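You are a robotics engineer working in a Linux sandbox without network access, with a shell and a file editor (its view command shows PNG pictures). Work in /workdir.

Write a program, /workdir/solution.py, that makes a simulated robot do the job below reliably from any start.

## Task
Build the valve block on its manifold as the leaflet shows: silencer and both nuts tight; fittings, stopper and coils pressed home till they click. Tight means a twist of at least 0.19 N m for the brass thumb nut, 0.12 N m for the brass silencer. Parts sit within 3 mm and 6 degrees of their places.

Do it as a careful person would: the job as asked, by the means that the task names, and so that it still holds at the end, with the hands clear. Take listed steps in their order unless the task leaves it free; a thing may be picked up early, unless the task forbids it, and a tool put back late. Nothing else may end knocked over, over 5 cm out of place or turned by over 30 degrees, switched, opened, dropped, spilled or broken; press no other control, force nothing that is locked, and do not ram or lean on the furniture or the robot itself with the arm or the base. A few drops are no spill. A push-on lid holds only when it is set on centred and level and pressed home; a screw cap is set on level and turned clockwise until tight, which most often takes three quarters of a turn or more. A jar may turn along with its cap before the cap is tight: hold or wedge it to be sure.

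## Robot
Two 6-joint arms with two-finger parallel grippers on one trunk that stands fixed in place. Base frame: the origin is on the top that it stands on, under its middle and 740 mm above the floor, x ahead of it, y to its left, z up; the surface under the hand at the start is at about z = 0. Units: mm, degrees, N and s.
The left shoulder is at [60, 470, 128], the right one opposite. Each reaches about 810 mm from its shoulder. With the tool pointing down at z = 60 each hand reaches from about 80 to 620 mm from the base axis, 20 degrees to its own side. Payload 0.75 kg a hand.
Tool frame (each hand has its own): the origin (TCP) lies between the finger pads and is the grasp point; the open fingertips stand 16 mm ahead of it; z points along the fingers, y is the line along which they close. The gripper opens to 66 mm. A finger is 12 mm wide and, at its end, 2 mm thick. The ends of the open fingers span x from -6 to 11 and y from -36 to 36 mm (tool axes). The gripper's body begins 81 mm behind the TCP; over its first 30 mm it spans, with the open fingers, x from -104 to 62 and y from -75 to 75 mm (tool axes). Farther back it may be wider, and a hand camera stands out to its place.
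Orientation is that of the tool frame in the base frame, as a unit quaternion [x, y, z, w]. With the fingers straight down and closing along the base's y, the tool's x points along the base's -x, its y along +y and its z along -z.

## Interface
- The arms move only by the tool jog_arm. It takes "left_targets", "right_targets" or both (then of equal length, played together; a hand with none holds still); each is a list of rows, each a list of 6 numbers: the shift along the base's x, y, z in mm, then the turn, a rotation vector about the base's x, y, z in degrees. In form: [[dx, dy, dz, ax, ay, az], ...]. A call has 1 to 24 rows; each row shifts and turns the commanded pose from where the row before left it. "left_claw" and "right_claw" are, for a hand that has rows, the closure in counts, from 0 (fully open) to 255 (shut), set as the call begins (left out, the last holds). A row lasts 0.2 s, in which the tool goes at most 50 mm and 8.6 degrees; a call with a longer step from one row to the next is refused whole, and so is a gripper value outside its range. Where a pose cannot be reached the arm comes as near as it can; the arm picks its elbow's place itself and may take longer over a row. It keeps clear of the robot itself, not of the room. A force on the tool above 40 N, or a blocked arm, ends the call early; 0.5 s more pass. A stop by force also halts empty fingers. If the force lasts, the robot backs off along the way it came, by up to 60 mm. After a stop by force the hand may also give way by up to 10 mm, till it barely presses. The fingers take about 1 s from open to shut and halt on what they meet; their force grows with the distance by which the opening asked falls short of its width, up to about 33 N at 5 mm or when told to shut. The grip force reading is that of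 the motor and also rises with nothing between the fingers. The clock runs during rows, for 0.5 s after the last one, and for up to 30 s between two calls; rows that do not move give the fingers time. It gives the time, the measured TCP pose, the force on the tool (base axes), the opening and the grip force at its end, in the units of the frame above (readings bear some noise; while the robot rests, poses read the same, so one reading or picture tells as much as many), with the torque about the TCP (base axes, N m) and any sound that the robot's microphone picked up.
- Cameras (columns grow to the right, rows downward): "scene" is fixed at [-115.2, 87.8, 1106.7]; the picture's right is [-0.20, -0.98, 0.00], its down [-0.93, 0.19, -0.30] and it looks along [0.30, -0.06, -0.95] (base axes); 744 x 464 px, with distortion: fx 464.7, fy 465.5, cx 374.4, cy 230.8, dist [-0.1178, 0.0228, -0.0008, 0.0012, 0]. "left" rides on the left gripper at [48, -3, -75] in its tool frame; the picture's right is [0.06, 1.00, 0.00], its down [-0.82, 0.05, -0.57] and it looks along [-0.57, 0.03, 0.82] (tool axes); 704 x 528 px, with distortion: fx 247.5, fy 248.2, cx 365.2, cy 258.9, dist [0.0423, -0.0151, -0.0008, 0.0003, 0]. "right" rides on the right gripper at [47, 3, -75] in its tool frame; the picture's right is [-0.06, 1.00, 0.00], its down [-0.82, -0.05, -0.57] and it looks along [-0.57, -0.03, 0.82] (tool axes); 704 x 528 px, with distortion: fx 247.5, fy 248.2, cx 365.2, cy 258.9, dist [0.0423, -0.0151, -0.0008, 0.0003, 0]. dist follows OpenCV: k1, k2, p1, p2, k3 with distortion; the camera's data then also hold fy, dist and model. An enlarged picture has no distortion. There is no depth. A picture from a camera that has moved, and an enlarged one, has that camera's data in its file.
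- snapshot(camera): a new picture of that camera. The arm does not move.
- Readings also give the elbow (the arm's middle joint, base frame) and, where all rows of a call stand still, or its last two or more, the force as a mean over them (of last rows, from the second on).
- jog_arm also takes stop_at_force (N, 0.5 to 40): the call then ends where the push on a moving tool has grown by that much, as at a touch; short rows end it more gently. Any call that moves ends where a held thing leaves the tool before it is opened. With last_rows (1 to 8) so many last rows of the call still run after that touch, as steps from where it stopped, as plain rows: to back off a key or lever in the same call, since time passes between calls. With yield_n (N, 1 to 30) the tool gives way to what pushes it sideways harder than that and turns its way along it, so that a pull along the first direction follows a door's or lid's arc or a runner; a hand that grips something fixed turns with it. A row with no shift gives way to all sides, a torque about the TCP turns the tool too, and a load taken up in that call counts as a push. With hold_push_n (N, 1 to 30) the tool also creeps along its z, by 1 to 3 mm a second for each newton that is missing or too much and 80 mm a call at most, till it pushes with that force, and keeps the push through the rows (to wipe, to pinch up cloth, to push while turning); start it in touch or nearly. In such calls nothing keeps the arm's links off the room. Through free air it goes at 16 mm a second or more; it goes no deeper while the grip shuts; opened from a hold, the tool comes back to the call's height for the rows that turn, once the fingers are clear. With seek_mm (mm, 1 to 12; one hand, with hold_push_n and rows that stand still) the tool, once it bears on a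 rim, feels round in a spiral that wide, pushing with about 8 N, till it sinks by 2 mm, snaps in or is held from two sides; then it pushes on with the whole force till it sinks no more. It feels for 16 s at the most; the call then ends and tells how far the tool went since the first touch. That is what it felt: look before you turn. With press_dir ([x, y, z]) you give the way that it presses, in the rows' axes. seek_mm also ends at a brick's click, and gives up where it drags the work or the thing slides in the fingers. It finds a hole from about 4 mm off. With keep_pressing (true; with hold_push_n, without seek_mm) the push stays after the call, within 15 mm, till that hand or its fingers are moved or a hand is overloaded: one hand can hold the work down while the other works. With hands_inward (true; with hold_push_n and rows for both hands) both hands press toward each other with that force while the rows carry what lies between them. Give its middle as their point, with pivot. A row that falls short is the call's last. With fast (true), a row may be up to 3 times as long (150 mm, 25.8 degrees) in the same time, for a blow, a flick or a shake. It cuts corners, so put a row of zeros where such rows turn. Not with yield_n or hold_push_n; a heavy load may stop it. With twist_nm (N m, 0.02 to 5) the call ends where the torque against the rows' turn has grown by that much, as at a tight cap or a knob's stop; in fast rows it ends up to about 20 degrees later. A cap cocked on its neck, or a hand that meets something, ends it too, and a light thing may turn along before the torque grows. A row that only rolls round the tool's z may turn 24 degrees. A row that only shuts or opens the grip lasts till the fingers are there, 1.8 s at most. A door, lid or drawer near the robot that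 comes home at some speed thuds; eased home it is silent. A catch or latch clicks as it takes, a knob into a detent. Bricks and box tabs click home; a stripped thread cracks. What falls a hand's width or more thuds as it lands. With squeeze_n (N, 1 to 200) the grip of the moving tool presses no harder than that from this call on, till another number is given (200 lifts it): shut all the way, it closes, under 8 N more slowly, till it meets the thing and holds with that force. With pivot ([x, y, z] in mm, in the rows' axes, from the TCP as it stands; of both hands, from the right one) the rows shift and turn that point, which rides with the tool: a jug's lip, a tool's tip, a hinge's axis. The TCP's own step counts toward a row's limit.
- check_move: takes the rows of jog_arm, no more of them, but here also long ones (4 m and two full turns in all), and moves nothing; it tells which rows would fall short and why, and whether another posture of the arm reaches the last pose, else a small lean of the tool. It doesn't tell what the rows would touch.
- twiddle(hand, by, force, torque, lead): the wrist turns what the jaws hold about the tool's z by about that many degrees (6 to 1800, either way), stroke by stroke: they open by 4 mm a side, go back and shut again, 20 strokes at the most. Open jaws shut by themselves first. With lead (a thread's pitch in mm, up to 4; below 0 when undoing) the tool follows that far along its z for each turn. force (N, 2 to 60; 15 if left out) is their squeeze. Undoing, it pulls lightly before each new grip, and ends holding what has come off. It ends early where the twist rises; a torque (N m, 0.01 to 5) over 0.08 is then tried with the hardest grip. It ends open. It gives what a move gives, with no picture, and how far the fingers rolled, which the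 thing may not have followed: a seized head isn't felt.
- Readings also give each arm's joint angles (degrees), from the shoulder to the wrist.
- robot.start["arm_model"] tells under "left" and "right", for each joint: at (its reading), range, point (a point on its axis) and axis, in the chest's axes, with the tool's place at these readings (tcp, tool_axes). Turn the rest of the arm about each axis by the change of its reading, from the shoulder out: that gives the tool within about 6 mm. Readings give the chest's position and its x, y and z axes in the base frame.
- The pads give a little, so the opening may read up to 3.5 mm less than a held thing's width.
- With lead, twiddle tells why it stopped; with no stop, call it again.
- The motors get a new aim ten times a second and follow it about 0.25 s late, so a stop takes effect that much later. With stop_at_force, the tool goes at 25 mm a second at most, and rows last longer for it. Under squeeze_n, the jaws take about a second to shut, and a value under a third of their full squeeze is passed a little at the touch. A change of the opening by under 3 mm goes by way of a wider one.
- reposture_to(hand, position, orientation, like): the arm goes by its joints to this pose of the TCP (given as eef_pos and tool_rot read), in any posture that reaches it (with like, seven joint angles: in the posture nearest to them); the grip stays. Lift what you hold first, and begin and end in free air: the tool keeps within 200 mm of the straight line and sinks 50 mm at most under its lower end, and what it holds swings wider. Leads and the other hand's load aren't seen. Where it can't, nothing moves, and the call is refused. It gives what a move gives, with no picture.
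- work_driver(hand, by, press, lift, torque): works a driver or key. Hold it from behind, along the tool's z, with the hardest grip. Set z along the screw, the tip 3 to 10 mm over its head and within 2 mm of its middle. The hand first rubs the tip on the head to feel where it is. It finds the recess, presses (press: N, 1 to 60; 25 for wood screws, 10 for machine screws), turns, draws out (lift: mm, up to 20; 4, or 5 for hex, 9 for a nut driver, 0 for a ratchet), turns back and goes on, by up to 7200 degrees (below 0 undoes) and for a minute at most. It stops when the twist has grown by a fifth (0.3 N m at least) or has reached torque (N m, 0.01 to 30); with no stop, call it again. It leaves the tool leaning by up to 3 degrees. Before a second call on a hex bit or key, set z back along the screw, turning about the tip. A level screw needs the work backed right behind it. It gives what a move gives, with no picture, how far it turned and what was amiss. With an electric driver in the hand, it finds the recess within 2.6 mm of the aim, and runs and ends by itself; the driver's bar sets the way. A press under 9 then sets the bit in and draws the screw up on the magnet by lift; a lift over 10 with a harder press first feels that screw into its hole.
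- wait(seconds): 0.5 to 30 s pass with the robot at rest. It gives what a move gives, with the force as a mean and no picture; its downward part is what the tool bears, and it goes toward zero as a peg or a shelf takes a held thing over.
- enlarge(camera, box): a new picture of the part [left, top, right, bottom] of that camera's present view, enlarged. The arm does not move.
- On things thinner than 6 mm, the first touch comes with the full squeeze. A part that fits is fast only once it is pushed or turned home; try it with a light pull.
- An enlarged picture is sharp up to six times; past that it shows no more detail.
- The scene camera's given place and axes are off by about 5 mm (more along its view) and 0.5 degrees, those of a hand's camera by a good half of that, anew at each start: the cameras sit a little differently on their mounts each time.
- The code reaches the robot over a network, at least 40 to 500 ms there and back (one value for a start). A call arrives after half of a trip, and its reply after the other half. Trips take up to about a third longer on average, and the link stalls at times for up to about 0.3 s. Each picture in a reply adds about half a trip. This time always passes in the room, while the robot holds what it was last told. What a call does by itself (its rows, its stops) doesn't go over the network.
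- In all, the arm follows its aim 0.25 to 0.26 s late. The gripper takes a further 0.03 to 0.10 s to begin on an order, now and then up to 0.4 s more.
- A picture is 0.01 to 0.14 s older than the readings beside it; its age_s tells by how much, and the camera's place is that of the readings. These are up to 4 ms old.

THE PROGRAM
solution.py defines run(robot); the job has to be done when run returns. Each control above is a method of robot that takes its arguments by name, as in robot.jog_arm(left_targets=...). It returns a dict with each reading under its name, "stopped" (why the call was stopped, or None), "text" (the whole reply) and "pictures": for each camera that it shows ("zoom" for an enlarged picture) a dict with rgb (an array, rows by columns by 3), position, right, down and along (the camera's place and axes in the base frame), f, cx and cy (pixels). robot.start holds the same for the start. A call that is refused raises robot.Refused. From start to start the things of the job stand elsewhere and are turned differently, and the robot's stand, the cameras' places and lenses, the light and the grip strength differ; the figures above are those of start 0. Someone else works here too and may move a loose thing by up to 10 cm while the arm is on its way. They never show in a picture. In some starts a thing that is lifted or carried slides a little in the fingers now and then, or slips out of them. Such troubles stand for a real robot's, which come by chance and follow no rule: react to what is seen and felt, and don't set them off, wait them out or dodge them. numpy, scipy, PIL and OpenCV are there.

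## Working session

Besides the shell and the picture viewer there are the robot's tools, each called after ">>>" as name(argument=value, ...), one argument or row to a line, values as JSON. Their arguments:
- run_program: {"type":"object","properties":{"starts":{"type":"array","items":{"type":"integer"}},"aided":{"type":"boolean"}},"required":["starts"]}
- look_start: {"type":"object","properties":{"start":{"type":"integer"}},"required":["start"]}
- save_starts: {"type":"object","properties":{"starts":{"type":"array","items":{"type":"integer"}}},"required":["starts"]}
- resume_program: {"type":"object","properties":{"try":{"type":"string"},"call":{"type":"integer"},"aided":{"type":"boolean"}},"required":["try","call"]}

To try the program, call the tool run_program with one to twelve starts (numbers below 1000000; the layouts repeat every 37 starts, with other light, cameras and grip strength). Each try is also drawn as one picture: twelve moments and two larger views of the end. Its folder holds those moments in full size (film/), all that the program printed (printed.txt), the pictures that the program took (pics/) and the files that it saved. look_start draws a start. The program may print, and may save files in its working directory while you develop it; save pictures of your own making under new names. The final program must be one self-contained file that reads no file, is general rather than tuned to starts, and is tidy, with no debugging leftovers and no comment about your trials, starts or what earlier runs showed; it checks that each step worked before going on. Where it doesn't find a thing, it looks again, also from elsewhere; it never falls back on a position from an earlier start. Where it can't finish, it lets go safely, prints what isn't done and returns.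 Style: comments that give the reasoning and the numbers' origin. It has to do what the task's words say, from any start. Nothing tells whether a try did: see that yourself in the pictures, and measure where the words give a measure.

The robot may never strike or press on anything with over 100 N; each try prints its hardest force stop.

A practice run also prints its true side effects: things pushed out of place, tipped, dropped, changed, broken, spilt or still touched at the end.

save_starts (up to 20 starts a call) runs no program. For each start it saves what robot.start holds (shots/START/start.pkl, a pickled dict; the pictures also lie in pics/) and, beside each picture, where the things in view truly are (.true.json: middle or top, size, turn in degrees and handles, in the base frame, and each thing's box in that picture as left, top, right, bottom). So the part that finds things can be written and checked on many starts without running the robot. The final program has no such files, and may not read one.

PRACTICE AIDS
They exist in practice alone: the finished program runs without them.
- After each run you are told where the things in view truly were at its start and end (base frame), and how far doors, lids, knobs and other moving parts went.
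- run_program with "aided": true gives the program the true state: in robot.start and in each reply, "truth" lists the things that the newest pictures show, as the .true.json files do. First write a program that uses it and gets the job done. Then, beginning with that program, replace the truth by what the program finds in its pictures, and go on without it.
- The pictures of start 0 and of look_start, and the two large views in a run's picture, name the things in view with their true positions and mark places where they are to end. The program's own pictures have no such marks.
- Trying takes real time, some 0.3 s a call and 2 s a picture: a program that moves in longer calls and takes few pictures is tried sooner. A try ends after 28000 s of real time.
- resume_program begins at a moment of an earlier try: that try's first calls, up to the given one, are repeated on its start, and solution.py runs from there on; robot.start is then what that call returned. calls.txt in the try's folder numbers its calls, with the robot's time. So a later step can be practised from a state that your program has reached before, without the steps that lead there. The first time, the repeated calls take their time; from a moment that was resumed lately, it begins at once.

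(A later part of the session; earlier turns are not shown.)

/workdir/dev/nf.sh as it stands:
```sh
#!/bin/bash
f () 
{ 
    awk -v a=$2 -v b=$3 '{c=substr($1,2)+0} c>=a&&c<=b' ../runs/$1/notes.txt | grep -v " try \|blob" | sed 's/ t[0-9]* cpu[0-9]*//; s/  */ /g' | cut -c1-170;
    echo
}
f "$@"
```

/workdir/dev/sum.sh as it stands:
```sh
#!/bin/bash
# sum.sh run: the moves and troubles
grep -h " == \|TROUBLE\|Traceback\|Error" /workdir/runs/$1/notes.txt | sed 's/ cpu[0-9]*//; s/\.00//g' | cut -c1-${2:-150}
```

>>> run_program(
  starts=[22,30,32,33,34,35,36,1,4,12,39,42],
)

```text
start 22: the program ran to its end; ended at 2022 s after 1170 calls; force stops 0; side effects: none; picture: runs/029_start22/film.png
truly, at the start (base frame, mm): orange seal plate middle [112.0, 282.0, 4.0], turned 95.0 degrees; orange seal plate middle [213.0, 125.0, 4.0], turned 92.0 degrees; orange seal plate middle [268.0, 342.0, 4.0], turned -55.0 degrees; orange seal plate middle [232.0, 219.0, 4.0], turned -108.0 degrees; blue valve middle [468.0, 159.0, 23.0], turned 9.0 degrees; green valve middle [344.0, 272.0, 23.0], turned -102.0 degrees; yellow valve middle [318.0, 476.0, 23.0], turned -88.0 degrees; white blanking block middle [383.0, 546.0, 14.0], turned 95.0 degrees; clamping strap middle [442.0, 420.0, 5.0], turned -90.0 degrees; black coil middle [138.0, -258.0, 13.0], turned -172.0 degrees; black coil middle [175.0, -5.0, 13.0], turned 21.0 degrees; black coil middle [330.0, -119.0, 13.0], turned -101.0 degrees; brass thumb nut middle [320.0, -350.0, 9.0], turned -28.0 degrees; brass thumb nut middle [393.0, -87.0, 9.0], turned -18.0 degrees; blue air fitting middle [441.0, -52.0, 16.0], turned -131.0 degrees; blue air fitting middle [473.0, -189.0, 16.0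], turned -34.0 degrees
truly, at the end (base frame, mm): orange seal plate middle [361.0, 17.0, 30.0], turned 90.0 degrees; orange seal plate middle [360.0, 102.0, 30.0], turned 90.0 degrees; orange seal plate middle [361.0, 59.0, 30.0], turned -90.0 degrees; orange seal plate middle [361.0, 143.0, 30.0], turned -90.0 degrees; blue valve middle [360.0, 144.0, 57.0], turned -90.0 degrees; green valve middle [361.0, 102.0, 57.0], turned -90.0 degrees; yellow valve middle [361.0, 60.0, 57.0], turned -90.0 degrees; white blanking block middle [361.0, 17.0, 48.0], turned -90.0 degrees; clamping strap middle [348.0, 81.0, 67.0], turned -90.0 degrees; black coil middle [377.0, 60.0, 75.0], turned -98.0 degrees; black coil middle [376.0, 144.0, 75.0], turned 155.0 degrees; black coil middle [377.0, 102.0, 75.0], turned 19.0 degrees; brass thumb nut middle [349.0, -20.0, 81.0], turned -32.0 degrees; brass thumb nut middle [349.0, 180.0, 81.0], turned -41.0 degrees; blue air fitting middle [313.0, 143.0, 32.0], turned -67.0 degrees; blue air fitting middle [313.0, 101.0, 32.0], turned -5.0 degrees
The valve block is built.

start 30: the program ran to its end; ended at 1616 s after 1328 calls; force stops 0; side effects: none; picture: runs/029_start30/film.png
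truly, at the start (base frame, mm): orange seal plate middle [137.0, 101.0, 4.0], turned -119.0 degrees; orange seal plate middle [355.0, -33.0, 4.0], turned -3.0 degrees; orange seal plate middle [262.0, 166.0, 4.0], turned -52.0 degrees; orange seal plate middle [96.0, 280.0, 4.0], turned -97.0 degrees; blue valve middle [188.0, 202.0, 23.0], turned 110.0 degrees; green valve middle [104.0, 160.0, 23.0], turned -73.0 degrees; yellow valve middle [-6.0, 122.0, 23.0], turned -17.0 degrees; white blanking block middle [529.0, 211.0, 14.0], turned -54.0 degrees; clamping strap middle [359.0, 243.0, 5.0], turned 101.0 degrees; black coil middle [184.0, -65.0, 13.0], turned 71.0 degrees; black coil middle [305.0, -189.0, 13.0], turned 175.0 degrees; brass thumb nut middle [4.0, -253.0, 9.0], turned 106.0 degrees; brass thumb nut middle [76.0, -325.0, 9.0], turned 80.0 degrees; blue air fitting middle [408.0, -103.0, 16.0], turned -101.0 degrees; blue air fitting middle [277.0, -386.0, 16.0], turned -84.0 degrees; blue air fitting middle [394.0, -264.0, 16.0], turned 102.0 degrees
truly, at the end (base frame, mm): orange seal plate middle [261.0, -83.0, 30.0], turned -90.0 degrees; orange seal plate middle [261.0, 43.0, 30.0], turned -89.0 degrees; orange seal plate middle [261.0, 1.0, 30.0], turned 90.0 degrees; orange seal plate middle [261.0, -41.0, 30.0], turned -90.0 degrees; blue valve middle [261.0, 43.0, 57.0], turned -91.0 degrees; green valve middle [261.0, 1.0, 57.0], turned -90.0 degrees; yellow valve middle [261.0, -41.0, 57.0], turned -89.0 degrees; white blanking block middle [261.0, -83.0, 48.0], turned -90.0 degrees; clamping strap middle [248.0, -19.0, 67.0], turned 90.0 degrees; black coil middle [277.0, -41.0, 75.0], turned 73.0 degrees; black coil middle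 [277.0, 1.0, 75.0], turned 85.0 degrees; black coil middle [277.0, 43.0, 75.0], turned 179.0 degrees; brass thumb nut middle [249.0, 80.0, 81.0], turned 40.0 degrees; brass thumb nut middle [249.0, -120.0, 81.0], turned 39.0 degrees; blue air fitting middle [213.0, -41.0, 32.0], turned -118.0 degrees; blue air fitting middle [213.0, 1.0, 32.0], turned -30.0 degrees
The valve block is built.

start 32: the program ran to its end; ended at 1657 s after 1079 calls; force stops 0; side effects: none; picture: runs/029_start32/film.png
truly, at the start (base frame, mm): orange seal plate middle [454.0, 78.0, 4.0], turned 49.0 degrees; orange seal plate middle [410.0, 151.0, 4.0], turned 91.0 degrees; orange seal plate middle [391.0, 271.0, 4.0], turned 46.0 degrees; orange seal plate middle [339.0, 456.0, 4.0], turned -154.0 degrees; blue valve middle [172.0, -65.0, 23.0], turned 117.0 degrees; green valve middle [164.0, 173.0, 23.0], turned -55.0 degrees; yellow valve middle [188.0, 81.0, 23.0], turned 83.0 degrees; white blanking block middle [496.0, -58.0, 14.0], turned -25.0 degrees; clamping strap middle [497.0, 274.0, 5.0], turned -95.0 degrees; black coil middle [201.0, -416.0, 13.0], turned -44.0 degrees; black coil middle [456.0, -158.0, 13.0], turned 66.0 degrees; black coil middle [466.0, -256.0, 13.0], turned -77.0 degrees; brass thumb nut middle [438.0, -85.0, 9.0], turned -177.0 degrees; brass thumb nut middle [412.0, -194.0, 9.0], turned 85.0 degrees; blue air fitting middle [125.0, -118.0, 16.0], turned -49.0 degrees; blue air fitting middle [521.0, -388.0, 16.0], turned 152.0 degrees
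truly, at the end (base frame, mm): orange seal plate middle [361.0, -83.0, 30.0], turned -90.0 degrees; orange seal plate middle [361.0, 1.0, 30.0], turned 90.0 degrees; orange seal plate middle [361.0, 43.0, 30.0], turned 91.0 degrees; orange seal plate middle [361.0, -41.0, 30.0], turned -90.0 degrees; blue valve middle [361.0, 43.0, 57.0], turned -90.0 degrees; green valve middle [361.0, 1.0, 57.0], turned -91.0 degrees; yellow valve middle [361.0, -41.0, 57.0], turned -90.0 degrees; white blanking block middle [361.0, -83.0, 48.0], turned 90.0 degrees; clamping strap middle [348.0, -19.0, 67.0], turned -90.0 degrees; black coil middle [377.0, -41.0, 75.0], turned -60.0 degrees; black coil middle [377.0, 1.0, 75.0], turned 19.0 degrees; black coil middle [377.0, 43.0, 75.0], turned 13.0 degrees; brass thumb nut middle [349.0, -120.0, 81.0], turned 167.0 degrees; brass thumb nut middle [349.0, 80.0, 81.0], turned 38.0 degrees; blue air fitting middle [313.0, -41.0, 32.0], turned -65.0 degrees; blue air fitting middle [313.0, 1.0, 32.0], turned -148.0 degrees
The valve block is built.

start 33: the program ran to its end; ended at 1348 s after 986 calls; force stops 0; side effects: none; picture: runs/029_start33/film.png
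truly, at the start (base frame, mm): orange seal plate middle [455.0, 41.0, 4.0], turned -169.0 degrees; orange seal plate middle [346.0, 231.0, 4.0], turned -2.0 degrees; orange seal plate middle [269.0, 286.0, 4.0], turned 37.0 degrees; orange seal plate middle [101.0, 284.0, 4.0], turned 166.0 degrees; blue valve middle [415.0, 174.0, 23.0], turned 14.0 degrees; green valve middle [209.0, 121.0, 23.0], turned 153.0 degrees; yellow valve middle [109.0, 55.0, 23.0], turned 60.0 degrees; white blanking block middle [98.0, 158.0, 14.0], turned -146.0 degrees; clamping strap middle [426.0, 341.0, 5.0], turned -17.0 degrees; black coil middle [467.0, -361.0, 13.0], turned -28.0 degrees; black coil middle [205.0, 37.0, 13.0], turned 135.0 degrees; black coil middle [427.0, -315.0, 13.0], turned 40.0 degrees; brass thumb nut middle [412.0, -54.0, 9.0], turned -143.0 degrees; brass thumb nut middle [457.0, -113.0, 9.0], turned -1.0 degrees; blue air fitting middle [372.0, -273.0, 16.0], turned 149.0 degrees; blue air fitting middle [288.0, -152.0, 16.0], turned 54.0 degrees
truly, at the end (base frame, mm): orange seal plate middle [311.0, 9.0, 30.0], turned 91.0 degrees; orange seal plate middle [310.0, 52.0, 30.0], turned 90.0 degrees; orange seal plate middle [311.0, 93.0, 30.0], turned 90.0 degrees; orange seal plate middle [311.0, -33.0, 30.0], turned 90.0 degrees; blue valve middle [311.0, 93.0, 57.0], turned -89.0 degrees; green valve middle [311.0, 51.0, 57.0], turned -90.0 degrees; yellow valve middle [311.0, 9.0, 57.0], turned -90.0 degrees; white blanking block middle [311.0, -33.0, 48.0], turned -90.0 degrees; clamping strap middle [298.0, 31.0, 67.0], turned -90.0 degrees; black coil middle [327.0, 51.0, 75.0], turned -29.0 degrees; black coil middle [327.0, 94.0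, 75.0], turned -165.0 degrees; black coil middle [327.0, 9.0, 75.0], turned 14.0 degrees; brass thumb nut middle [299.0, 130.0, 81.0], turned 163.0 degrees; brass thumb nut middle [299.0, -70.0, 81.0], turned -131.0 degrees; blue air fitting middle [263.0, 93.0, 32.0], turned -171.0 degrees; blue air fitting middle [263.0, 51.0, 32.0], turned 64.0 degrees
The valve block is built.

start 34: the program ran to its end; ended at 1698 s after 1082 calls; force stops 0; side effects: none; picture: runs/029_start34/film.png
truly, at the start (base frame, mm): orange seal plate middle [132.0, 52.0, 4.0], turned -16.0 degrees; orange seal plate middle [436.0, 209.0, 4.0], turned 9.0 degrees; orange seal plate middle [203.0, 326.0, 4.0], turned 30.0 degrees; orange seal plate middle [475.0, 400.0, 4.0], turned 24.0 degrees; blue valve middle [523.0, 212.0, 23.0], turned -48.0 degrees; green valve middle [461.0, 91.0, 23.0], turned 164.0 degrees; yellow valve middle [210.0, 20.0, 23.0], turned 75.0 degrees; white blanking block middle [135.0, 321.0, 14.0], turned 147.0 degrees; clamping strap middle [247.0, 246.0, 5.0], turned -171.0 degrees; black coil middle [474.0, -432.0, 13.0], turned -83.0 degrees; black coil middle [414.0, -334.0, 13.0], turned 160.0 degrees; black coil middle [461.0, -118.0, 13.0], turned -60.0 degrees; brass thumb nut middle [398.0, -242.0, 9.0], turned 94.0 degrees; brass thumb nut middle [190.0, -243.0, 9.0], turned -75.0 degrees; blue air fitting middle [331.0, -427.0, 16.0], turned -177.0 degrees; blue air fitting middle [464.0, -273.0, 16.0], turned -143.0 degrees
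truly, at the end (base frame, mm): orange seal plate middle [361.0, 1.0, 30.0], turned 90.0 degrees; orange seal plate middle [361.0, -41.0, 30.0], turned 90.0 degrees; orange seal plate middle [361.0, 43.0, 30.0], turned 90.0 degrees; orange seal plate middle [361.0, -83.0, 30.0], turned -91.0 degrees; blue valve middle [361.0, 43.0, 57.0], turned -90.0 degrees; green valve middle [361.0, 1.0, 57.0], turned -90.0 degrees; yellow valve middle [361.0, -41.0, 57.0], turned -90.0 degrees; white blanking block middle [361.0, -83.0, 48.0], turned -89.0 degrees; clamping strap middle [349.0, -20.0, 67.0], turned 90.0 degrees; black coil middle [377.0, 43.0, 75.0], turned 38.0 degrees; black coil middle [377.0, -41.0, 75.0], turned 132.0 degrees; black coil middle [377.0, 1.0, 75.0], turned -104.0 degrees; brass thumb nut middle [349.0, 80.0, 81.0], turned 72.0 degrees; brass thumb nut middle [349.0, -120.0, 81.0], turned -116.0 degrees; blue air fitting middle [313.0, 1.0, 32.0], turned -128.0 degrees; blue air fitting middle [313.0, -41.0, 32.0], turned -69.0 degrees
The valve block is built.

start 35: the program ran to its end; ended at 1702 s after 1120 calls; force stops 0; side effects: none; picture: runs/029_start35/film.png
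truly, at the start (base frame, mm): orange seal plate middle [385.0, 175.0, 4.0], turned 180.0 degrees; orange seal plate middle [234.0, 197.0, 4.0], turned 119.0 degrees; orange seal plate middle [118.0, 21.0, 4.0], turned 141.0 degrees; orange seal plate middle [216.0, -83.0, 4.0], turned 92.0 degrees; blue valve middle [315.0, 209.0, 23.0], turned -170.0 degrees; green valve middle [486.0, 52.0, 23.0], turned 170.0 degrees; yellow valve middle [379.0, 59.0, 23.0], turned 25.0 degrees; white blanking block middle [375.0, 352.0, 14.0], turned -167.0 degrees; clamping strap middle [440.0, 100.0, 5.0], turned -88.0 degrees; black coil middle [417.0, -148.0, 13.0], turned -60.0 degrees; black coil middle [88.0, -151.0, 13.0], turned -140.0 degrees; black coil middle [262.0, -232.0, 13.0], turned -9.0 degrees; brass thumb nut middle [473.0, -164.0, 9.0], turned -138.0 degrees; brass thumb nut middle [217.0, -172.0, 9.0], turned -157.0 degrees; blue air fitting middle [463.0, -235.0, 16.0], turned -39.0 degrees; blue air fitting middle [357.0, -288.0, 16.0], turned 41.0 degrees
truly, at the end (base frame, mm): orange seal plate middle [361.0, -141.0, 30.0], turned 90.0 degrees; orange seal plate middle [361.0, -183.0, 30.0], turned 90.0 degrees; orange seal plate middle [361.0, -57.0, 30.0], turned 90.0 degrees; orange seal plate middle [361.0, -99.0, 30.0], turned 90.0 degrees; blue valve middle [361.0, -57.0, 57.0], turned -90.0 degrees; green valve middle [361.0, -99.0, 57.0], turned -90.0 degrees; yellow valve middle [361.0, -141.0, 57.0], turned -90.0 degrees; white blanking block middle [361.0, -183.0, 48.0], turned -90.0 degrees; clamping strap middle [348.0, -121.0, 67.0], turned -90.0 degrees; black coil middle [377.0, -141.0, 75.0], turned -60.0 degrees; black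 coil middle [377.0, -57.0, 75.0], turned -64.0 degrees; black coil middle [377.0, -99.0, 75.0], turned -39.0 degrees; brass thumb nut middle [349.0, -220.0, 81.0], turned -151.0 degrees; brass thumb nut middle [349.0, -20.0, 81.0], turned 170.0 degrees; blue air fitting middle [313.0, -99.0, 32.0], turned -24.0 degrees; blue air fitting middle [313.0, -57.0, 32.0], turned 87.0 degrees
The valve block is built.

start 36: the program ran to its end; ended at 1904 s after 1143 calls; force stops 0; side effects: none; picture: runs/029_start36/film.png
truly, at the start (base frame, mm): orange seal plate middle [200.0, 45.0, 4.0], turned -71.0 degrees; orange seal plate middle [331.0, 112.0, 4.0], turned -75.0 degrees; orange seal plate middle [475.0, 204.0, 4.0], turned -177.0 degrees; orange seal plate middle [333.0, 263.0, 4.0], turned -88.0 degrees; blue valve middle [306.0, 192.0, 23.0], turned 58.0 degrees; green valve middle [222.0, 253.0, 23.0], turned -164.0 degrees; yellow valve middle [276.0, 359.0, 23.0], turned 1.0 degrees; white blanking block middle [130.0, 61.0, 14.0], turned 16.0 degrees; clamping strap middle [406.0, 89.0, 5.0], turned -83.0 degrees; black coil middle [119.0, -52.0, 13.0], turned 24.0 degrees; black coil middle [78.0, -176.0, 13.0], turned 145.0 degrees; black coil middle [244.0, -506.0, 13.0], turned -110.0 degrees; brass thumb nut middle [408.0, -261.0, 9.0], turned 156.0 degrees; brass thumb nut middle [373.0, -204.0, 9.0], turned 20.0 degrees; blue air fitting middle [232.0, -24.0, 16.0], turned -164.0 degrees; blue air fitting middle [236.0, -148.0, 16.0], turned 58.0 degrees
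truly, at the end (base frame, mm): orange seal plate middle [311.0, -7.0, 30.0], turned 90.0 degrees; orange seal plate middle [311.0, -133.0, 30.0], turned 91.0 degrees; orange seal plate middle [311.0, -91.0, 30.0], turned 90.0 degrees; orange seal plate middle [311.0, -49.0, 30.0], turned -91.0 degrees; blue valve middle [311.0, -7.0, 57.0], turned -90.0 degrees; green valve middle [311.0, -49.0, 57.0], turned -90.0 degrees; yellow valve middle [311.0, -91.0, 57.0], turned -90.0 degrees; white blanking block middle [311.0, -133.0, 48.0], turned 89.0 degrees; clamping strap middle [300.0, -70.0, 67.0], turned -90.0 degrees; black coil middle [327.0, -7.0, 75.0], turned 115.0 degrees; black coil middle [327.0, -49.0, 75.0], turned 54.0 degrees; black coil middle [327.0, -90.0, 75.0], turned -96.0 degrees; brass thumb nut middle [299.0, 30.0, 81.0], turned 150.0 degrees; brass thumb nut middle [299.0, -170.0, 81.0], turned 45.0 degrees; blue air fitting middle [263.0, -49.0, 32.0], turned -100.0 degrees; blue air fitting middle [263.0, -91.0, 32.0], turned 119.0 degrees
The valve block is built.

start 1: the program ran to its end; ended at 1745 s after 1247 calls; force stops 0; side effects: none; picture: runs/029_start1/film.png
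truly, at the start (base frame, mm): orange seal plate middle [105.0, -90.0, 4.0], turned -147.0 degrees; orange seal plate middle [378.0, 60.0, 4.0], turned 33.0 degrees; orange seal plate middle [296.0, 321.0, 4.0], turned -149.0 degrees; orange seal plate middle [494.0, 224.0, 4.0], turned -150.0 degrees; blue valve middle [172.0, 379.0, 23.0], turned 55.0 degrees; green valve middle [370.0, 212.0, 23.0], turned -2.0 degrees; yellow valve middle [218.0, 146.0, 23.0], turned -71.0 degrees; white blanking block middle [255.0, 72.0, 14.0], turned 99.0 degrees; clamping strap middle [428.0, 220.0, 5.0], turned -91.0 degrees; black coil middle [394.0, -100.0, 13.0], turned 124.0 degrees; black coil middle [155.0, -324.0, 13.0], turned -154.0 degrees; black coil middle [108.0, -324.0, 13.0], turned 164.0 degrees; brass thumb nut middle [198.0, -92.0, 9.0], turned -8.0 degrees; brass thumb nut middle [338.0, -291.0, 9.0], turned 14.0 degrees; blue air fitting middle [343.0, -353.0, 16.0], turned -42.0 degrees; blue air fitting middle [173.0, -53.0, 16.0], turned -169.0 degrees
truly, at the end (base frame, mm): orange seal plate middle [311.0, -49.0, 30.0], turned -89.0 degrees; orange seal plate middle [311.0, -133.0, 30.0], turned 91.0 degrees; orange seal plate middle [311.0, -7.0, 30.0], turned -90.0 degrees; orange seal plate middle [311.0, -91.0, 30.0], turned -90.0 degrees; blue valve middle [311.0, -7.0, 57.0], turned -90.0 degrees; green valve middle [311.0, -49.0, 57.0], turned -90.0 degrees; yellow valve middle [311.0, -91.0, 57.0], turned -90.0 degrees; white blanking block middle [311.0, -133.0, 48.0], turned 90.0 degrees; clamping strap middle [298.0, -69.0, 67.0], turned -90.0 degrees; black coil middle [327.0, -7.0, 75.0], turned -100.0 degrees; black coil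 middle [327.0, -49.0, 75.0], turned 165.0 degrees; black coil middle [327.0, -91.0, 75.0], turned 91.0 degrees; brass thumb nut middle [299.0, 30.0, 81.0], turned -38.0 degrees; brass thumb nut middle [299.0, -170.0, 81.0], turned 0.0 degrees; blue air fitting middle [263.0, -49.0, 32.0], turned 17.0 degrees; blue air fitting middle [263.0, -7.0, 32.0], turned -169.0 degrees
The valve block is built.

start 4: the program ran to its end; ended at 1866 s after 1329 calls; force stops 0; side effects: none; picture: runs/029_start4/film.png
truly, at the start (base frame, mm): orange seal plate middle [184.0, 88.0, 4.0], turned 114.0 degrees; orange seal plate middle [88.0, 336.0, 4.0], turned 10.0 degrees; orange seal plate middle [170.0, -17.0, 4.0], turned 145.0 degrees; orange seal plate middle [188.0, 226.0, 4.0], turned -17.0 degrees; blue valve middle [312.0, 189.0, 23.0], turned -52.0 degrees; green valve middle [410.0, 6.0, 23.0], turned -25.0 degrees; yellow valve middle [81.0, 41.0, 23.0], turned 1.0 degrees; white blanking block middle [311.0, 276.0, 14.0], turned 64.0 degrees; clamping strap middle [463.0, 367.0, 5.0], turned -111.0 degrees; black coil middle [288.0, -260.0, 13.0], turned 152.0 degrees; black coil middle [102.0, -327.0, 13.0], turned -58.0 degrees; black coil middle [403.0, -248.0, 13.0], turned 92.0 degrees; brass thumb nut middle [440.0, -134.0, 9.0], turned -141.0 degrees; brass thumb nut middle [318.0, -510.0, 9.0], turned -167.0 degrees; blue air fitting middle [192.0, -174.0, 16.0], turned -167.0 degrees; blue air fitting middle [359.0, -281.0, 16.0], turned 169.0 degrees
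truly, at the end (base frame, mm): orange seal plate middle [311.0, -49.0, 30.0], turned 90.0 degrees; orange seal plate middle [311.0, -133.0, 30.0], turned -90.0 degrees; orange seal plate middle [311.0, -7.0, 30.0], turned 91.0 degrees; orange seal plate middle [311.0, -91.0, 30.0], turned -91.0 degrees; blue valve middle [311.0, -7.0, 57.0], turned -90.0 degrees; green valve middle [311.0, -49.0, 57.0], turned -90.0 degrees; yellow valve middle [311.0, -91.0, 57.0], turned -90.0 degrees; white blanking block middle [311.0, -133.0, 48.0], turned 90.0 degrees; clamping strap middle [298.0, -69.0, 67.0], turned 90.0 degrees; black coil middle [327.0, -7.0, 75.0], turned -89.0 degrees; black coil middle [327.0, -91.0, 75.0], turned -133.0 degrees; black coil middle [327.0, -49.0, 75.0], turned 46.0 degrees; brass thumb nut middle [299.0, -170.0, 81.0], turned 146.0 degrees; brass thumb nut middle [299.0, 30.0, 81.0], turned -45.0 degrees; blue air fitting middle [263.0, -91.0, 32.0], turned -153.0 degrees; blue air fitting middle [263.0, -7.0, 32.0], turned -146.0 degrees
The valve block is built.

start 12: the program ran to its end; ended at 1695 s after 1270 calls; force stops 0; side effects: none; picture: runs/029_start12/film.png
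truly, at the start (base frame, mm): orange seal plate middle [337.0, 32.0, 4.0], turned 153.0 degrees; orange seal plate middle [234.0, 458.0, 4.0], turned -98.0 degrees; orange seal plate middle [268.0, 274.0, 4.0], turned -111.0 degrees; orange seal plate middle [68.0, 80.0, 4.0], turned -139.0 degrees; blue valve middle [179.0, 276.0, 23.0], turned 29.0 degrees; green valve middle [12.0, 274.0, 23.0], turned -150.0 degrees; yellow valve middle [181.0, 378.0, 23.0], turned -116.0 degrees; white blanking block middle [94.0, -39.0, 14.0], turned -45.0 degrees; clamping strap middle [358.0, 243.0, 5.0], turned -91.0 degrees; black coil middle [303.0, -173.0, 13.0], turned -166.0 degrees; black coil middle [108.0, -150.0, 13.0], turned -3.0 degrees; black coil middle [241.0, -308.0, 13.0], turned 129.0 degrees; brass thumb nut middle [415.0, -3.0, 9.0], turned 127.0 degrees; brass thumb nut middle [9.0, -246.0, 9.0], turned 102.0 degrees; blue air fitting middle [315.0, -438.0, 16.0], turned 42.0 degrees; blue air fitting middle [174.0, -425.0, 16.0], turned 172.0 degrees
truly, at the end (base frame, mm): orange seal plate middle [261.0, -41.0, 30.0], turned -89.0 degrees; orange seal plate middle [261.0, 1.0, 30.0], turned -90.0 degrees; orange seal plate middle [261.0, 43.0, 30.0], turned -90.0 degrees; orange seal plate middle [261.0, -83.0, 30.0], turned -90.0 degrees; blue valve middle [261.0, 43.0, 57.0], turned -90.0 degrees; green valve middle [261.0, 1.0, 57.0], turned -90.0 degrees; yellow valve middle [261.0, -41.0, 57.0], turned -89.0 degrees; white blanking block middle [261.0, -83.0, 48.0], turned 90.0 degrees; clamping strap middle [248.0, -19.0, 67.0], turned -90.0 degrees; black coil middle [277.0, 1.0, 75.0], turned 88.0 degrees; black coil middle [326.0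, 73.0, 13.0], turned -97.0 degrees; black coil middle [277.0, 43.0, 75.0], turned 68.0 degrees; brass thumb nut middle [249.0, 80.0, 81.0], turned -116.0 degrees; brass thumb nut middle [249.0, -120.0, 81.0], turned 23.0 degrees; blue air fitting middle [213.0, 1.0, 32.0], turned 116.0 degrees; blue air fitting middle [213.0, -41.0, 32.0], turned -172.0 degrees
Stopped: the coil 3 could not be fitted.
Not done: coil 3.

start 39: the program ran to its end; ended at 1375 s after 986 calls; force stops 0; side effects: none; picture: runs/029_start39/film.png
truly, at the start (base frame, mm): orange seal plate middle [576.0, 248.0, 4.0], turned -9.0 degrees; orange seal plate middle [258.0, 192.0, 4.0], turned 18.0 degrees; orange seal plate middle [193.0, 325.0, 4.0], turned -84.0 degrees; orange seal plate middle [159.0, 107.0, 4.0], turned -23.0 degrees; blue valve middle [144.0, 0.0, 23.0], turned 138.0 degrees; green valve middle [426.0, 87.0, 23.0], turned -147.0 degrees; yellow valve middle [291.0, 294.0, 23.0], turned 96.0 degrees; white blanking block middle [98.0, 272.0, 14.0], turned -105.0 degrees; clamping strap middle [425.0, 261.0, 5.0], turned -92.0 degrees; black coil middle [291.0, -237.0, 13.0], turned 161.0 degrees; black coil middle [425.0, -166.0, 13.0], turned 175.0 degrees; black coil middle [384.0, -303.0, 13.0], turned 169.0 degrees; brass thumb nut middle [391.0, -9.0, 9.0], turned 88.0 degrees; brass thumb nut middle [190.0, -128.0, 9.0], turned -85.0 degrees; blue air fitting middle [402.0, -413.0, 16.0], turned -162.0 degrees; blue air fitting middle [356.0, -197.0, 16.0], turned 68.0 degrees
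truly, at the end (base frame, mm): orange seal plate middle [311.0, -83.0, 30.0], turned -89.0 degrees; orange seal plate middle [311.0, 43.0, 30.0], turned 90.0 degrees; orange seal plate middle [311.0, -41.0, 30.0], turned -90.0 degrees; orange seal plate middle [311.0, 1.0, 30.0], turned 90.0 degrees; blue valve middle [311.0, 43.0, 57.0], turned -90.0 degrees; green valve middle [311.0, 1.0, 57.0], turned -90.0 degrees; yellow valve middle [311.0, -41.0, 57.0], turned -90.0 degrees; white blanking block middle [311.0, -83.0, 48.0], turned -90.0 degrees; clamping strap middle [299.0, -20.0, 67.0], turned -90.0 degrees; black coil middle [327.0, 1.0, 75.0], turned 115.0 degrees; black coil middle [327.0, 43.0, 75.0], turned 144.0 degrees; black coil middle [327.0, -41.0, 75.0], turned 135.0 degrees; brass thumb nut middle [299.0, 80.0, 81.0], turned 77.0 degrees; brass thumb nut middle [299.0, -120.0, 81.0], turned -135.0 degrees; blue air fitting middle [263.0, 1.0, 32.0], turned -71.0 degrees; blue air fitting middle [263.0, 43.0, 32.0], turned 97.0 degrees
The valve block is built.

start 42: the program ran to its end; ended at 1887 s after 1046 calls; force stops 0; side effects: none; picture: runs/029_start42/film.png
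truly, at the start (base frame, mm): orange seal plate middle [371.0, 115.0, 4.0], turned 173.0 degrees; orange seal plate middle [218.0, -30.0, 4.0], turned -178.0 degrees; orange seal plate middle [132.0, 261.0, 4.0], turned -147.0 degrees; orange seal plate middle [368.0, 327.0, 4.0], turned 91.0 degrees; blue valve middle [291.0, 197.0, 23.0], turned 68.0 degrees; green valve middle [638.0, 156.0, 23.0], turned 55.0 degrees; yellow valve middle [175.0, 57.0, 23.0], turned -5.0 degrees; white blanking block middle [259.0, 279.0, 14.0], turned -144.0 degrees; clamping strap middle [490.0, 157.0, 5.0], turned 91.0 degrees; black coil middle [242.0, -226.0, 13.0], turned -50.0 degrees; black coil middle [396.0, -302.0, 13.0], turned -118.0 degrees; black coil middle [121.0, -246.0, 13.0], turned 16.0 degrees; brass thumb nut middle [477.0, -181.0, 9.0], turned 73.0 degrees; brass thumb nut middle [495.0, -284.0, 9.0], turned -118.0 degrees; blue air fitting middle [219.0, -160.0, 16.0], turned -129.0 degrees; blue air fitting middle [362.0, -406.0, 16.0], turned 61.0 degrees
truly, at the end (base frame, mm): orange seal plate middle [361.0, -183.0, 30.0], turned -89.0 degrees; orange seal plate middle [361.0, -57.0, 30.0], turned 90.0 degrees; orange seal plate middle [361.0, -141.0, 30.0], turned 90.0 degrees; orange seal plate middle [361.0, -99.0, 30.0], turned -90.0 degrees; blue valve middle [361.0, -57.0, 57.0], turned -90.0 degrees; green valve middle [361.0, -99.0, 57.0], turned -90.0 degrees; yellow valve middle [361.0, -141.0, 57.0], turned -90.0 degrees; white blanking block middle [361.0, -183.0, 48.0], turned -90.0 degrees; clamping strap middle [348.0, -121.0, 67.0], turned 90.0 degrees; black coil middle [242.0, -226.0, 13.0], turned -50.0 degrees; black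 coil middle [396.0, -302.0, 13.0], turned -118.0 degrees; brass thumb nut middle [349.0, -20.0, 81.0], turned 30.0 degrees; brass thumb nut middle [226.0, -124.0, 9.0], turned -75.0 degrees; blue air fitting middle [313.0, -141.0, 32.0], turned -155.0 degrees; blue air fitting middle [313.0, -99.0, 32.0], turned 92.0 degrees; blue air fitting middle [313.0, -57.0, 32.0], turned 15.0 degrees
Stopped: the right nut could not be fitted.
Not done: right nut, coil 1, coil 2, coil 3.
```

```bash
cd /workdir/dev; ./sum.sh 029_start12 | tail -32; echo; ./sum.sh 029_start42 | tail -40
```

```text
c114 t131 == silencer silencer @(35.1 -119.1 -0.3 h-0 t0) right lean 0 w 23.60 cost 6.50 home
c281 t367 == fitting 1 fitting @(341.1 -231.9 -0.6 h-0 t0) right lean 0 w 15 cost 1.55 home
c308 t411 == fitting 2 fitting @(311.7 -439.3 -0.6 h-0 t0) right lean 0 w 15 cost 1.52 home
c345 t451 == fitting 3 fitting @(170.4 -424.7 -0.6 h0 t0) right lean 25 w 15 cost 35.35 home
c387 t485 == stopper stopper @(-33.7 -68.8 -1.4 h0 t0) right lean 20 w 15 cost 36.87 home
c424 t536 == seal 1 seal @(271.6 275.2 -0.4 h158 t0) left lean 5 w 22 cost 13.34 home
c450 t575 == seal 2 seal @(236.5 457.3 -0.2 h172 t0) left lean 0 w 22 cost 2.66 home
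c474 t609 == seal 3 seal @(338.0 32.1 -0.3 h63 t0) left lean 0 w 22 cost 4.48 home
c516 t652 == seal 4 seal @(70.3 81.5 -1.6 h131 t0) left lean 5 w 56 cost 28.35 home
c549 t680 == blue valve blue valve @(183.9 280.2 -4.6 h119 t0) left lean 0 w 56 cost 5.63 home
c572 t710 == green valve green valve @(15.6 277.0 -2.2 h-60 t0) left lean 0 w 22 cost 2.76 home
c599 t740 == yellow valve yellow valve @(183.3 377.6 -0.5 h-26 t0) left lean 0 w 22 cost 4.55 home
c636 t773 == blanking block blanking block @(94.3 -37.5 0.6 h45 t0) right lean 10 w 56 cost 23.20 home
c661 t814 == strap strap @(361.5 243.0 -0.2 h-1 t0) left lean 0 w 18 cost 3.97 home
c689 t859 == left nut thumb nut @(416.3 -3.4 0.2 h0 t0) left lean 5 w 26 cost 10.17 home
c876 t1134 == right nut thumb nut @(6.4 -242.9 -0.1 h0 t0) right lean 0 w 26 cost 1.30 home
c1132 t1489 == coil 1 coil @(106.4 -148.3 0.2 h0 t0) right lean 0 w 22 cost 4.85 home
c1168 t1544 TROUBLE the coil is not in its seat
c1176 t1552 == coil 1 coil @(238.2 -308.4 -0.7 h0 t0) right lean 0 w 22 cost 5.50 home
c1198 t1579 == coil 2 coil @(302.3 -173.7 0.0 h-0 t0) right lean 0 w 22 cost 2.78 home
c1220 t1613 TROUBLE no hand can get at the coil
c1223 t1619 TROUBLE no hand can get at the coil
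c1235 t1627 TROUBLE no hand can get at the coil
c1238 t1636 TROUBLE no hand can get at the coil
c1241 t1641 TROUBLE no hand can get at the coil
c1246 t1649 TROUBLE no hand can get at the coil
c1249 t1654 TROUBLE no hand can get at the coil
c1252 t1660 TROUBLE no hand can get at the coil
c1257 t1668 TROUBLE no hand can get at the coil
c1260 t1673 TROUBLE no hand can get at the coil
c1263 t1678 TROUBLE no hand can get at the coil
c1268 t1686 TROUBLE no hand can get at the coil

c105 t178 == silencer silencer @(145.3 -142.5 -0.0 h0 t0) right lean 0 w 23.60 cost 4.25 home
c281 t485 == fitting 1 fitting @(267.1 -148.6 -0.5 h0 t0) right lean 0 w 15 cost 1.41 home
c303 t527 == fitting 2 fitting @(373.2 -403.1 -0.9 h0 t0) right lean 0 w 15 cost 1.30 home
c324 t566 == fitting 3 fitting @(224.7 -158.2 -0.7 h-0 t0) right lean 0 w 15 cost 1.22 home
c347 t600 == stopper stopper @(245.6 -527.9 -1.7 h0 t0) right lean 0 w 15 cost 5.15 home
c375 t648 == seal 1 seal @(222.4 -28.0 0.3 h93 t0) right lean 5 w 22 cost 13.64 home
c395 t684 == seal 2 seal @(369.6 329.5 0.5 h2 t0) left lean 0 w 22 cost 21.69 @(230.0 -30.0 0.0 h-90 t0)
c414 t722 == seal 2 seal @(229.3 -27.2 0.0 h-90 t0) right lean 0 w 22 cost 2.05 home
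c442 t776 == seal 3 seal @(132.4 263.5 1.6 h124 t1) left lean 0 w 22 cost 21.67 @(230.0 -30.0 0.0 h-90 t0)
c463 t815 == seal 3 seal @(230.1 -28.2 0.0 h-90 t0) right lean 0 w 22 cost 1.94 home
c488 t865 == seal 4 seal @(373.9 120.1 0.1 h84 t0) right lean 20 w 22 cost 28.62 home
c511 t911 == blue valve blue valve @(299.1 197.1 -4.3 h160 t0) left lean 10 w 56 cost 19.48 home
c534 t963 == green valve green valve @(644.4 162.8 -0.8 h146 t0) left lean 20 w 22 cost 31.43 @(230.0 -90.0 0.0 h90 t0)
c552 t1000 == green valve green valve @(229.7 -89.0 0.0 h90 t0) right lean 0 w 22 cost 1.94 home
c580 t1058 == yellow valve yellow valve @(178.9 58.9 0.2 h85 t0) right lean 0 w 22 cost 2.11 home
c603 t1101 == blanking block blanking block @(261.9 287.0 -2.5 h126 t0) left lean 0 w 22 cost 24.57 @(230.0 -30.0 0.0 h-60 t0)
c622 t1137 == blanking block blanking block @(231.0 -30.5 0.0 h-60 t0) right lean 0 w 56 cost 5.05 home
c645 t1183 == strap strap @(492.1 162.3 -0.2 h-178 t0) left lean 0 w 18 cost 23.51 @(230.0 -30.0 0.0 h180 t0)
c665 t1222 == strap strap @(231.1 -28.6 0.0 h180 t0) right lean 0 w 18 cost 3.46 home
c693 t1275 == left nut thumb nut @(483.8 -175.7 -0.3 h0 t0) right lean 0 w 26 cost 2.30 home
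c833 t1539 == right nut thumb nut @(502.9 -278.5 -1.3 h-0 t0) right lean 0 w 26 cost 1.92 home
c840 t1555 TROUBLE the thumb nut slipped out of the fingers
c846 t1564 == right nut thumb nut @(457.8 -273.8 16.4 h180 t180) right lean 180 w 26 cost 310.33 @(230.0 -120.0 18.0 h-120 t180)
c864 t1597 == right nut thumb nut @(234.5 -121.8 18.0 h-120 t180) right lean 180 w 26 cost 310.28 @(230.0 -120.0 18.0 h-120 t180)
c882 t1625 == right nut thumb nut @(231.9 -118.9 18.0 h-120 t180) right lean 180 w 26 cost 310.29 @(230.0 -120.0 18.0 h-120 t180)
c900 t1653 == right nut thumb nut @(230.4 -120.4 18.0 h-120 t180) right lean 180 w 26 cost 310.29 @(230.0 -120.0 18.0 h-120 t180)
c918 t1682 == right nut thumb nut @(229.2 -121.0 18.0 h-120 t180) right lean 180 w 26 cost 310.29 @(230.0 -120.0 18.0 h-120 t180)
c936 t1711 == right nut thumb nut @(231.0 -118.8 18.0 h-120 t180) right lean 180 w 26 cost 310.29 @(230.0 -120.0 18.0 h-120 t180)
c954 t1739 == right nut thumb nut @(229.6 -121.2 18.0 h-120 t180) right lean 180 w 26 cost 310.29 @(230.0 -120.0 18.0 h-120 t180)
c972 t1767 == right nut thumb nut @(230.8 -119.6 18.0 h-120 t180) right lean 180 w 26 cost 310.29 @(230.0 -120.0 18.0 h-120 t180)
c990 t1795 == right nut thumb nut @(230.9 -118.7 18.0 h-120 t180) right lean 180 w 26 cost 310.29 @(230.0 -120.0 18.0 h-120 t180)
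c1008 t1823 == right nut thumb nut @(229.5 -121.5 18.0 h-120 t180) right lean 180 w 26 cost 310.29 @(230.0 -120.0 18.0 h-120 t180)
c1026 t1852 == right nut thumb nut @(228.4 -124.5 18.0 h-120 t180) right lean 180 w 26 cost 310.30 @(230.0 -120.0 18.0 h-120 t180)
```

```bash
cd /workdir/dev && for s in 22 30 32 33 34 35 36 1 4 12 39 42; do echo "## $s"; grep -h "TROUBLE" ../runs/029_start$s/notes.txt | head -8 | sed 's/ t[0-9]* cpu[0-9]*//' | cut -c1-100; grep -h "twists" ../runs/029_start$s/notes.txt | sed 's/\] \[/]|[/g' | awk -F'|' '{n=NF; s=""; for(i=(n>3?n-3:2);i<=n;i++) s=s" "$i; print substr($1,1,6), s}' | sed 's/  */ /g' | rev | cut -c1-130 | rev; done
```

```text
## 22
## 30
c390 TROUBLE the seal is gone from its place
c732 TROUBLE no free way was found for the left hand
c833 TROUBLE the yellow valve slipped out of the fingers
## 32
## 33
c400 TROUBLE the fingers shut to 0 mm on the seal
c467 TROUBLE the seal is gone from its place
## 34
c578 TROUBLE the yellow valve slipped out of the fingers
## 35
c838 TROUBLE the fingers shut to 0 mm on a part 26 mm wide
c848 TROUBLE the fingers shut to 33 mm on a part 26 mm wide
## 36
c355 TROUBLE the seal is gone from its place
## 1
## 4
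c585 TROUBLE the fingers stopped 6 mm from their place at the green valve
c810 TROUBLE the thumb nut did not go in
## 12
c1168 TROUBLE the coil is not in its seat
c1220 TROUBLE no hand can get at the coil
c1223 TROUBLE no hand can get at the coil
c1235 TROUBLE no hand can get at the coil
c1238 TROUBLE no hand can get at the coil
c1241 TROUBLE no hand can get at the coil
c1246 TROUBLE no hand can get at the coil
c1249 TROUBLE no hand can get at the coil
## 39
## 42
c840 TROUBLE the thumb nut slipped out of the fingersbash: rev: command not found
bash: rev: command not found
bash: rev: command not found
bash: rev: command not found
bash: rev: command not found
bash: rev: command not found
bash: rev: command not found
bash: rev: command not found
bash: rev: command not found
bash: rev: command not found
bash: rev: command not found
bash: rev: command not found
bash: rev: command not found
bash: rev: command not found
bash: rev: command not found
bash: rev: command not found
bash: rev: command not found
bash: rev: command not found
bash: rev: command not found
bash: rev: command not found
bash: rev: command not found
bash: rev: command not found
bash: rev: command not found
bash: rev: command not found
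```

```bash
cd /workdir/dev && ./nf.sh 029_start12 1132 1225 | cut -c1-200; ./nf.sh 029_start35 800 870 | cut -c1-250; ./nf.sh 029_start30 715 740
```

```text
c1132 == coil 1 coil @(106.4 -148.3 0.2 h0 t0) right lean 0.00 w 22 cost 4.85 home
c1135 pinpoint coil 0.80 0.82 @(107.6 -148.4 0.0 h0 t0) [ 1.28 -0.06 -0.14 0.1 0.11 -0. ]
c1138 gripped coil [ 0.14 -0.4 0.1 ] 20.70 22.20
c1143 in hand coil 0.75 163 [-0.21 0.45 0.48 -0.2 1.53 0.01] 20.70
c1143 sight 0.77 278 [ 1.88 -1.1 4.87 0.5 -0.07 -0.11]
c1147 centred [ 0.05 0.14 12.86 -0.61 0.28 0.51]
c1149 felt True [ 0.31 0.47 12.13 -0.43 0.18 0.49] tool [ 0.18 -0.53 -0. ] 0 [ 0.4 0.8 12.4]
c1150 sunk [ 0.43 1.55 12.39 1.1 -0.4 0.71]
c1151 in hand coil 0.59 236 [-0.09 0.05 0.22 0.04 0.15 -0. ] 20.70
c1151 before release [ 1.21 3.05 12.43 1.19 -0.57 0.71]
c1155 pressed [ 0.48 -0.5 11.71 0.48 -0.41 0.7 ] 
c1160 sight 0.60 231 [ 1.05 -0.53 2.65 -0.81 -0.19 0.14]
c1160 height coil 1 0.42 169 0.92 [ 0.86 -1.15 -0.29 2.19 0.68 -0. ]
c1162 sight 0.86 138 [ 0.89 0.22 -0.22 -0.26 -0.03 -0.03]
c1162 height coil 1 0.20 128 0.69 [-0.08 -0.21 -1.71 0.52 -0.07 0. ]
c1164 sight 0.86 113 [ 0.65 0.12 -0.37 -0.13 0.09 -0.06]
c1164 height coil 1 0.35 156 0.74 [ 0.56 -1.34 5.9 1.64 -2.33 0. ]
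c1166 sight 0.76 164 [ 0.59 -0.17 -0.01 0.06 -0.04 -0.04]
c1166 height coil 1 0.26 159 0.76 [ 0.16 -0. -0.78 2.66 0.63 0. ]
c1168 sight 0.80 211 [ 0.27 -0.46 1.08 -0.77 -0.26 -0.16]
c1168 height coil 1 0.09 173 0.41 [ 0.27 -0.37 -0.35 -0.53 0.08 0. ]
c1168 TROUBLE the coil is not in its seat
c1176 == coil 1 coil @(238.2 -308.4 -0.7 h0 t0) right lean 0.00 w 22 cost 5.50 home
c1180 pinpoint coil 0.82 0.88 @(238.8 -308.6 0.4 h0 t0) [ 0.59 -0.19 1.13 -0.03 -0.08 -0. ]
c1183 gripped coil [ 0.79 -0.4 -0.44] 20.90 21.60
c1187 in hand coil 0.81 169 [ 0.15 0.47 0.52 -0.01 1.61 -0.02] 20.90
c1187 sight 0.69 299 [-0.03 -0.08 1.77 -0.52 0.69 -0.39]
c1188 centred [ 0.54 -0.15 20.91 -0.18 0.02 -0.37]
c1190 felt True [ 0.4 -1.91 7.27 -1.64 0.54 -0.4 ] tool [-0.93 -1.72 0.09] 0 [ 0.8 -0.4 15.4]
c1191 sunk [ 0.18 -1.49 -1.18 -0.35 0.19 -0.36]
c1192 in hand coil 0.76 233 [ 0.02 0.02 -0.04 -0.08 0.05 0. ] 20.90
c1192 before release [-0.01 -1.6 -1.16 -0.25 0.22 -0.41]
c1193 pressed [ 0.59 -0.86 -2.46 -0.02 0.12 -0.37] snap
c1198 sight 0.61 193 [-0.36 0.02 2.14 -0.33 0.18 -0.19]
c1198 height coil 1 0.78 167 0.03 [ 0.58 -0.57 -3.12 0.91 0.84 -0. ]
c1198 == coil 2 coil @(302.3 -173.7 0.0 h-0 t0) right lean 0.00 w 22 cost 2.78 home
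c1202 pinpoint coil 0.72 0.82 @(302.8 -174.4 0.5 h-0 t0) [ 0.43 -0.7 0.42 0. -0.1 0. ]
c1205 gripped coil [-0.59 -1.4 -0.5 ] 21.00 21.60
c1208 in hand coil 0.80 195 [-0.02 0.51 0.84 -0.32 1.39 0.02] 21.00
c1208 sight 0.82 126 [-0.69 0.01 1.36 0.03 0.02 0.13]
c1210 centred [ 0.53 0.02 22.2 -0.21 -0.11 0.07]
c1212 felt True [ 0.31 -1.83 10.52 -1.51 0.36 0.1 ] tool [-0.32 -1.83 0.06] 0 [ 0.7 -1.1 15.6]
c1213 sunk [ 0.66 -0.81 -0.9 -0.29 -0.03 0.09]
c1214 in hand coil 0.68 253 [ 0.1 0.01 -0.13 -0.09 -0.02 0. ] 21.00
c1214 before release [ 0.48 -1.05 -0.85 -0.21 -0.1 0.08]
c1215 pressed [ 0.26 -0.86 -1.77 -0.2 0.01 0.09] snap
c1220 sight 0.55 174 [ 0.27 -0.59 1.91 -0.06 0.26 -0.34]
c1220 height coil 2 0.84 200 0.00 [-0.46 -0.03 -2.55 0.17 0.55 -0. ]
c1220 TROUBLE no hand can get at the coil
c1223 TROUBLE no hand can get at the coil

c838 TROUBLE the fingers shut to 0 mm on a part 26 mm wide
c842 sight 0.99 203 [-1.02 -0.16 -2.93 -0.44 0.98 0.07]
c842 height left nut 0.90 138 0.00 [-0.7 -0.52 3.16 0.52 -1.12 0. ]
c844 sight 0.74 156 [-1.58 -0.93 -1.14 0.08 -0.04 0.05]
c844 height left nut 0.93 132 0.00 [-0.07 -0.31 1.47 -0.23 -0.35 0. ]
c848 TROUBLE the fingers shut to 33 mm on a part 26 mm wide
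c852 sight 0.72 166 [-1.12 -0.72 -1.33 -0.16 0.01 0.1 ]
c852 height left nut 0.90 130 0.00 [-0.05 -0.32 1.92 0.19 -0.4 0. ]
c854 sight 0.75 156 [-1.43 -0.79 -1.8 -0.49 0.03 0.07]
c854 height left nut 0.89 135 0.00 [ 0.01 -0.22 2.5 0.48 -0.6 -0. ]

c721 == seal 4 seal @(51.0 50.3 -0.3 h163 t0) left lean 45.00 w 56 cost 82.17 @(110.0 -180.0 0.0 h-120 t0)
c727 pinpoint seal 0.86 0.97 @(52.6 50.1 -1.3 h163 t0) [-1.61 -0.31 -0.96 0.22 0.08 -0.08]
c730 gripped seal [-1.86 0.88 -1.54] 55.30 33.10
c732 TROUBLE no free way was found for the left hand
c739 in hand seal 0.82 430 [0.64 0.58 0.25 0.41 2.37 0.37] 55.30
```

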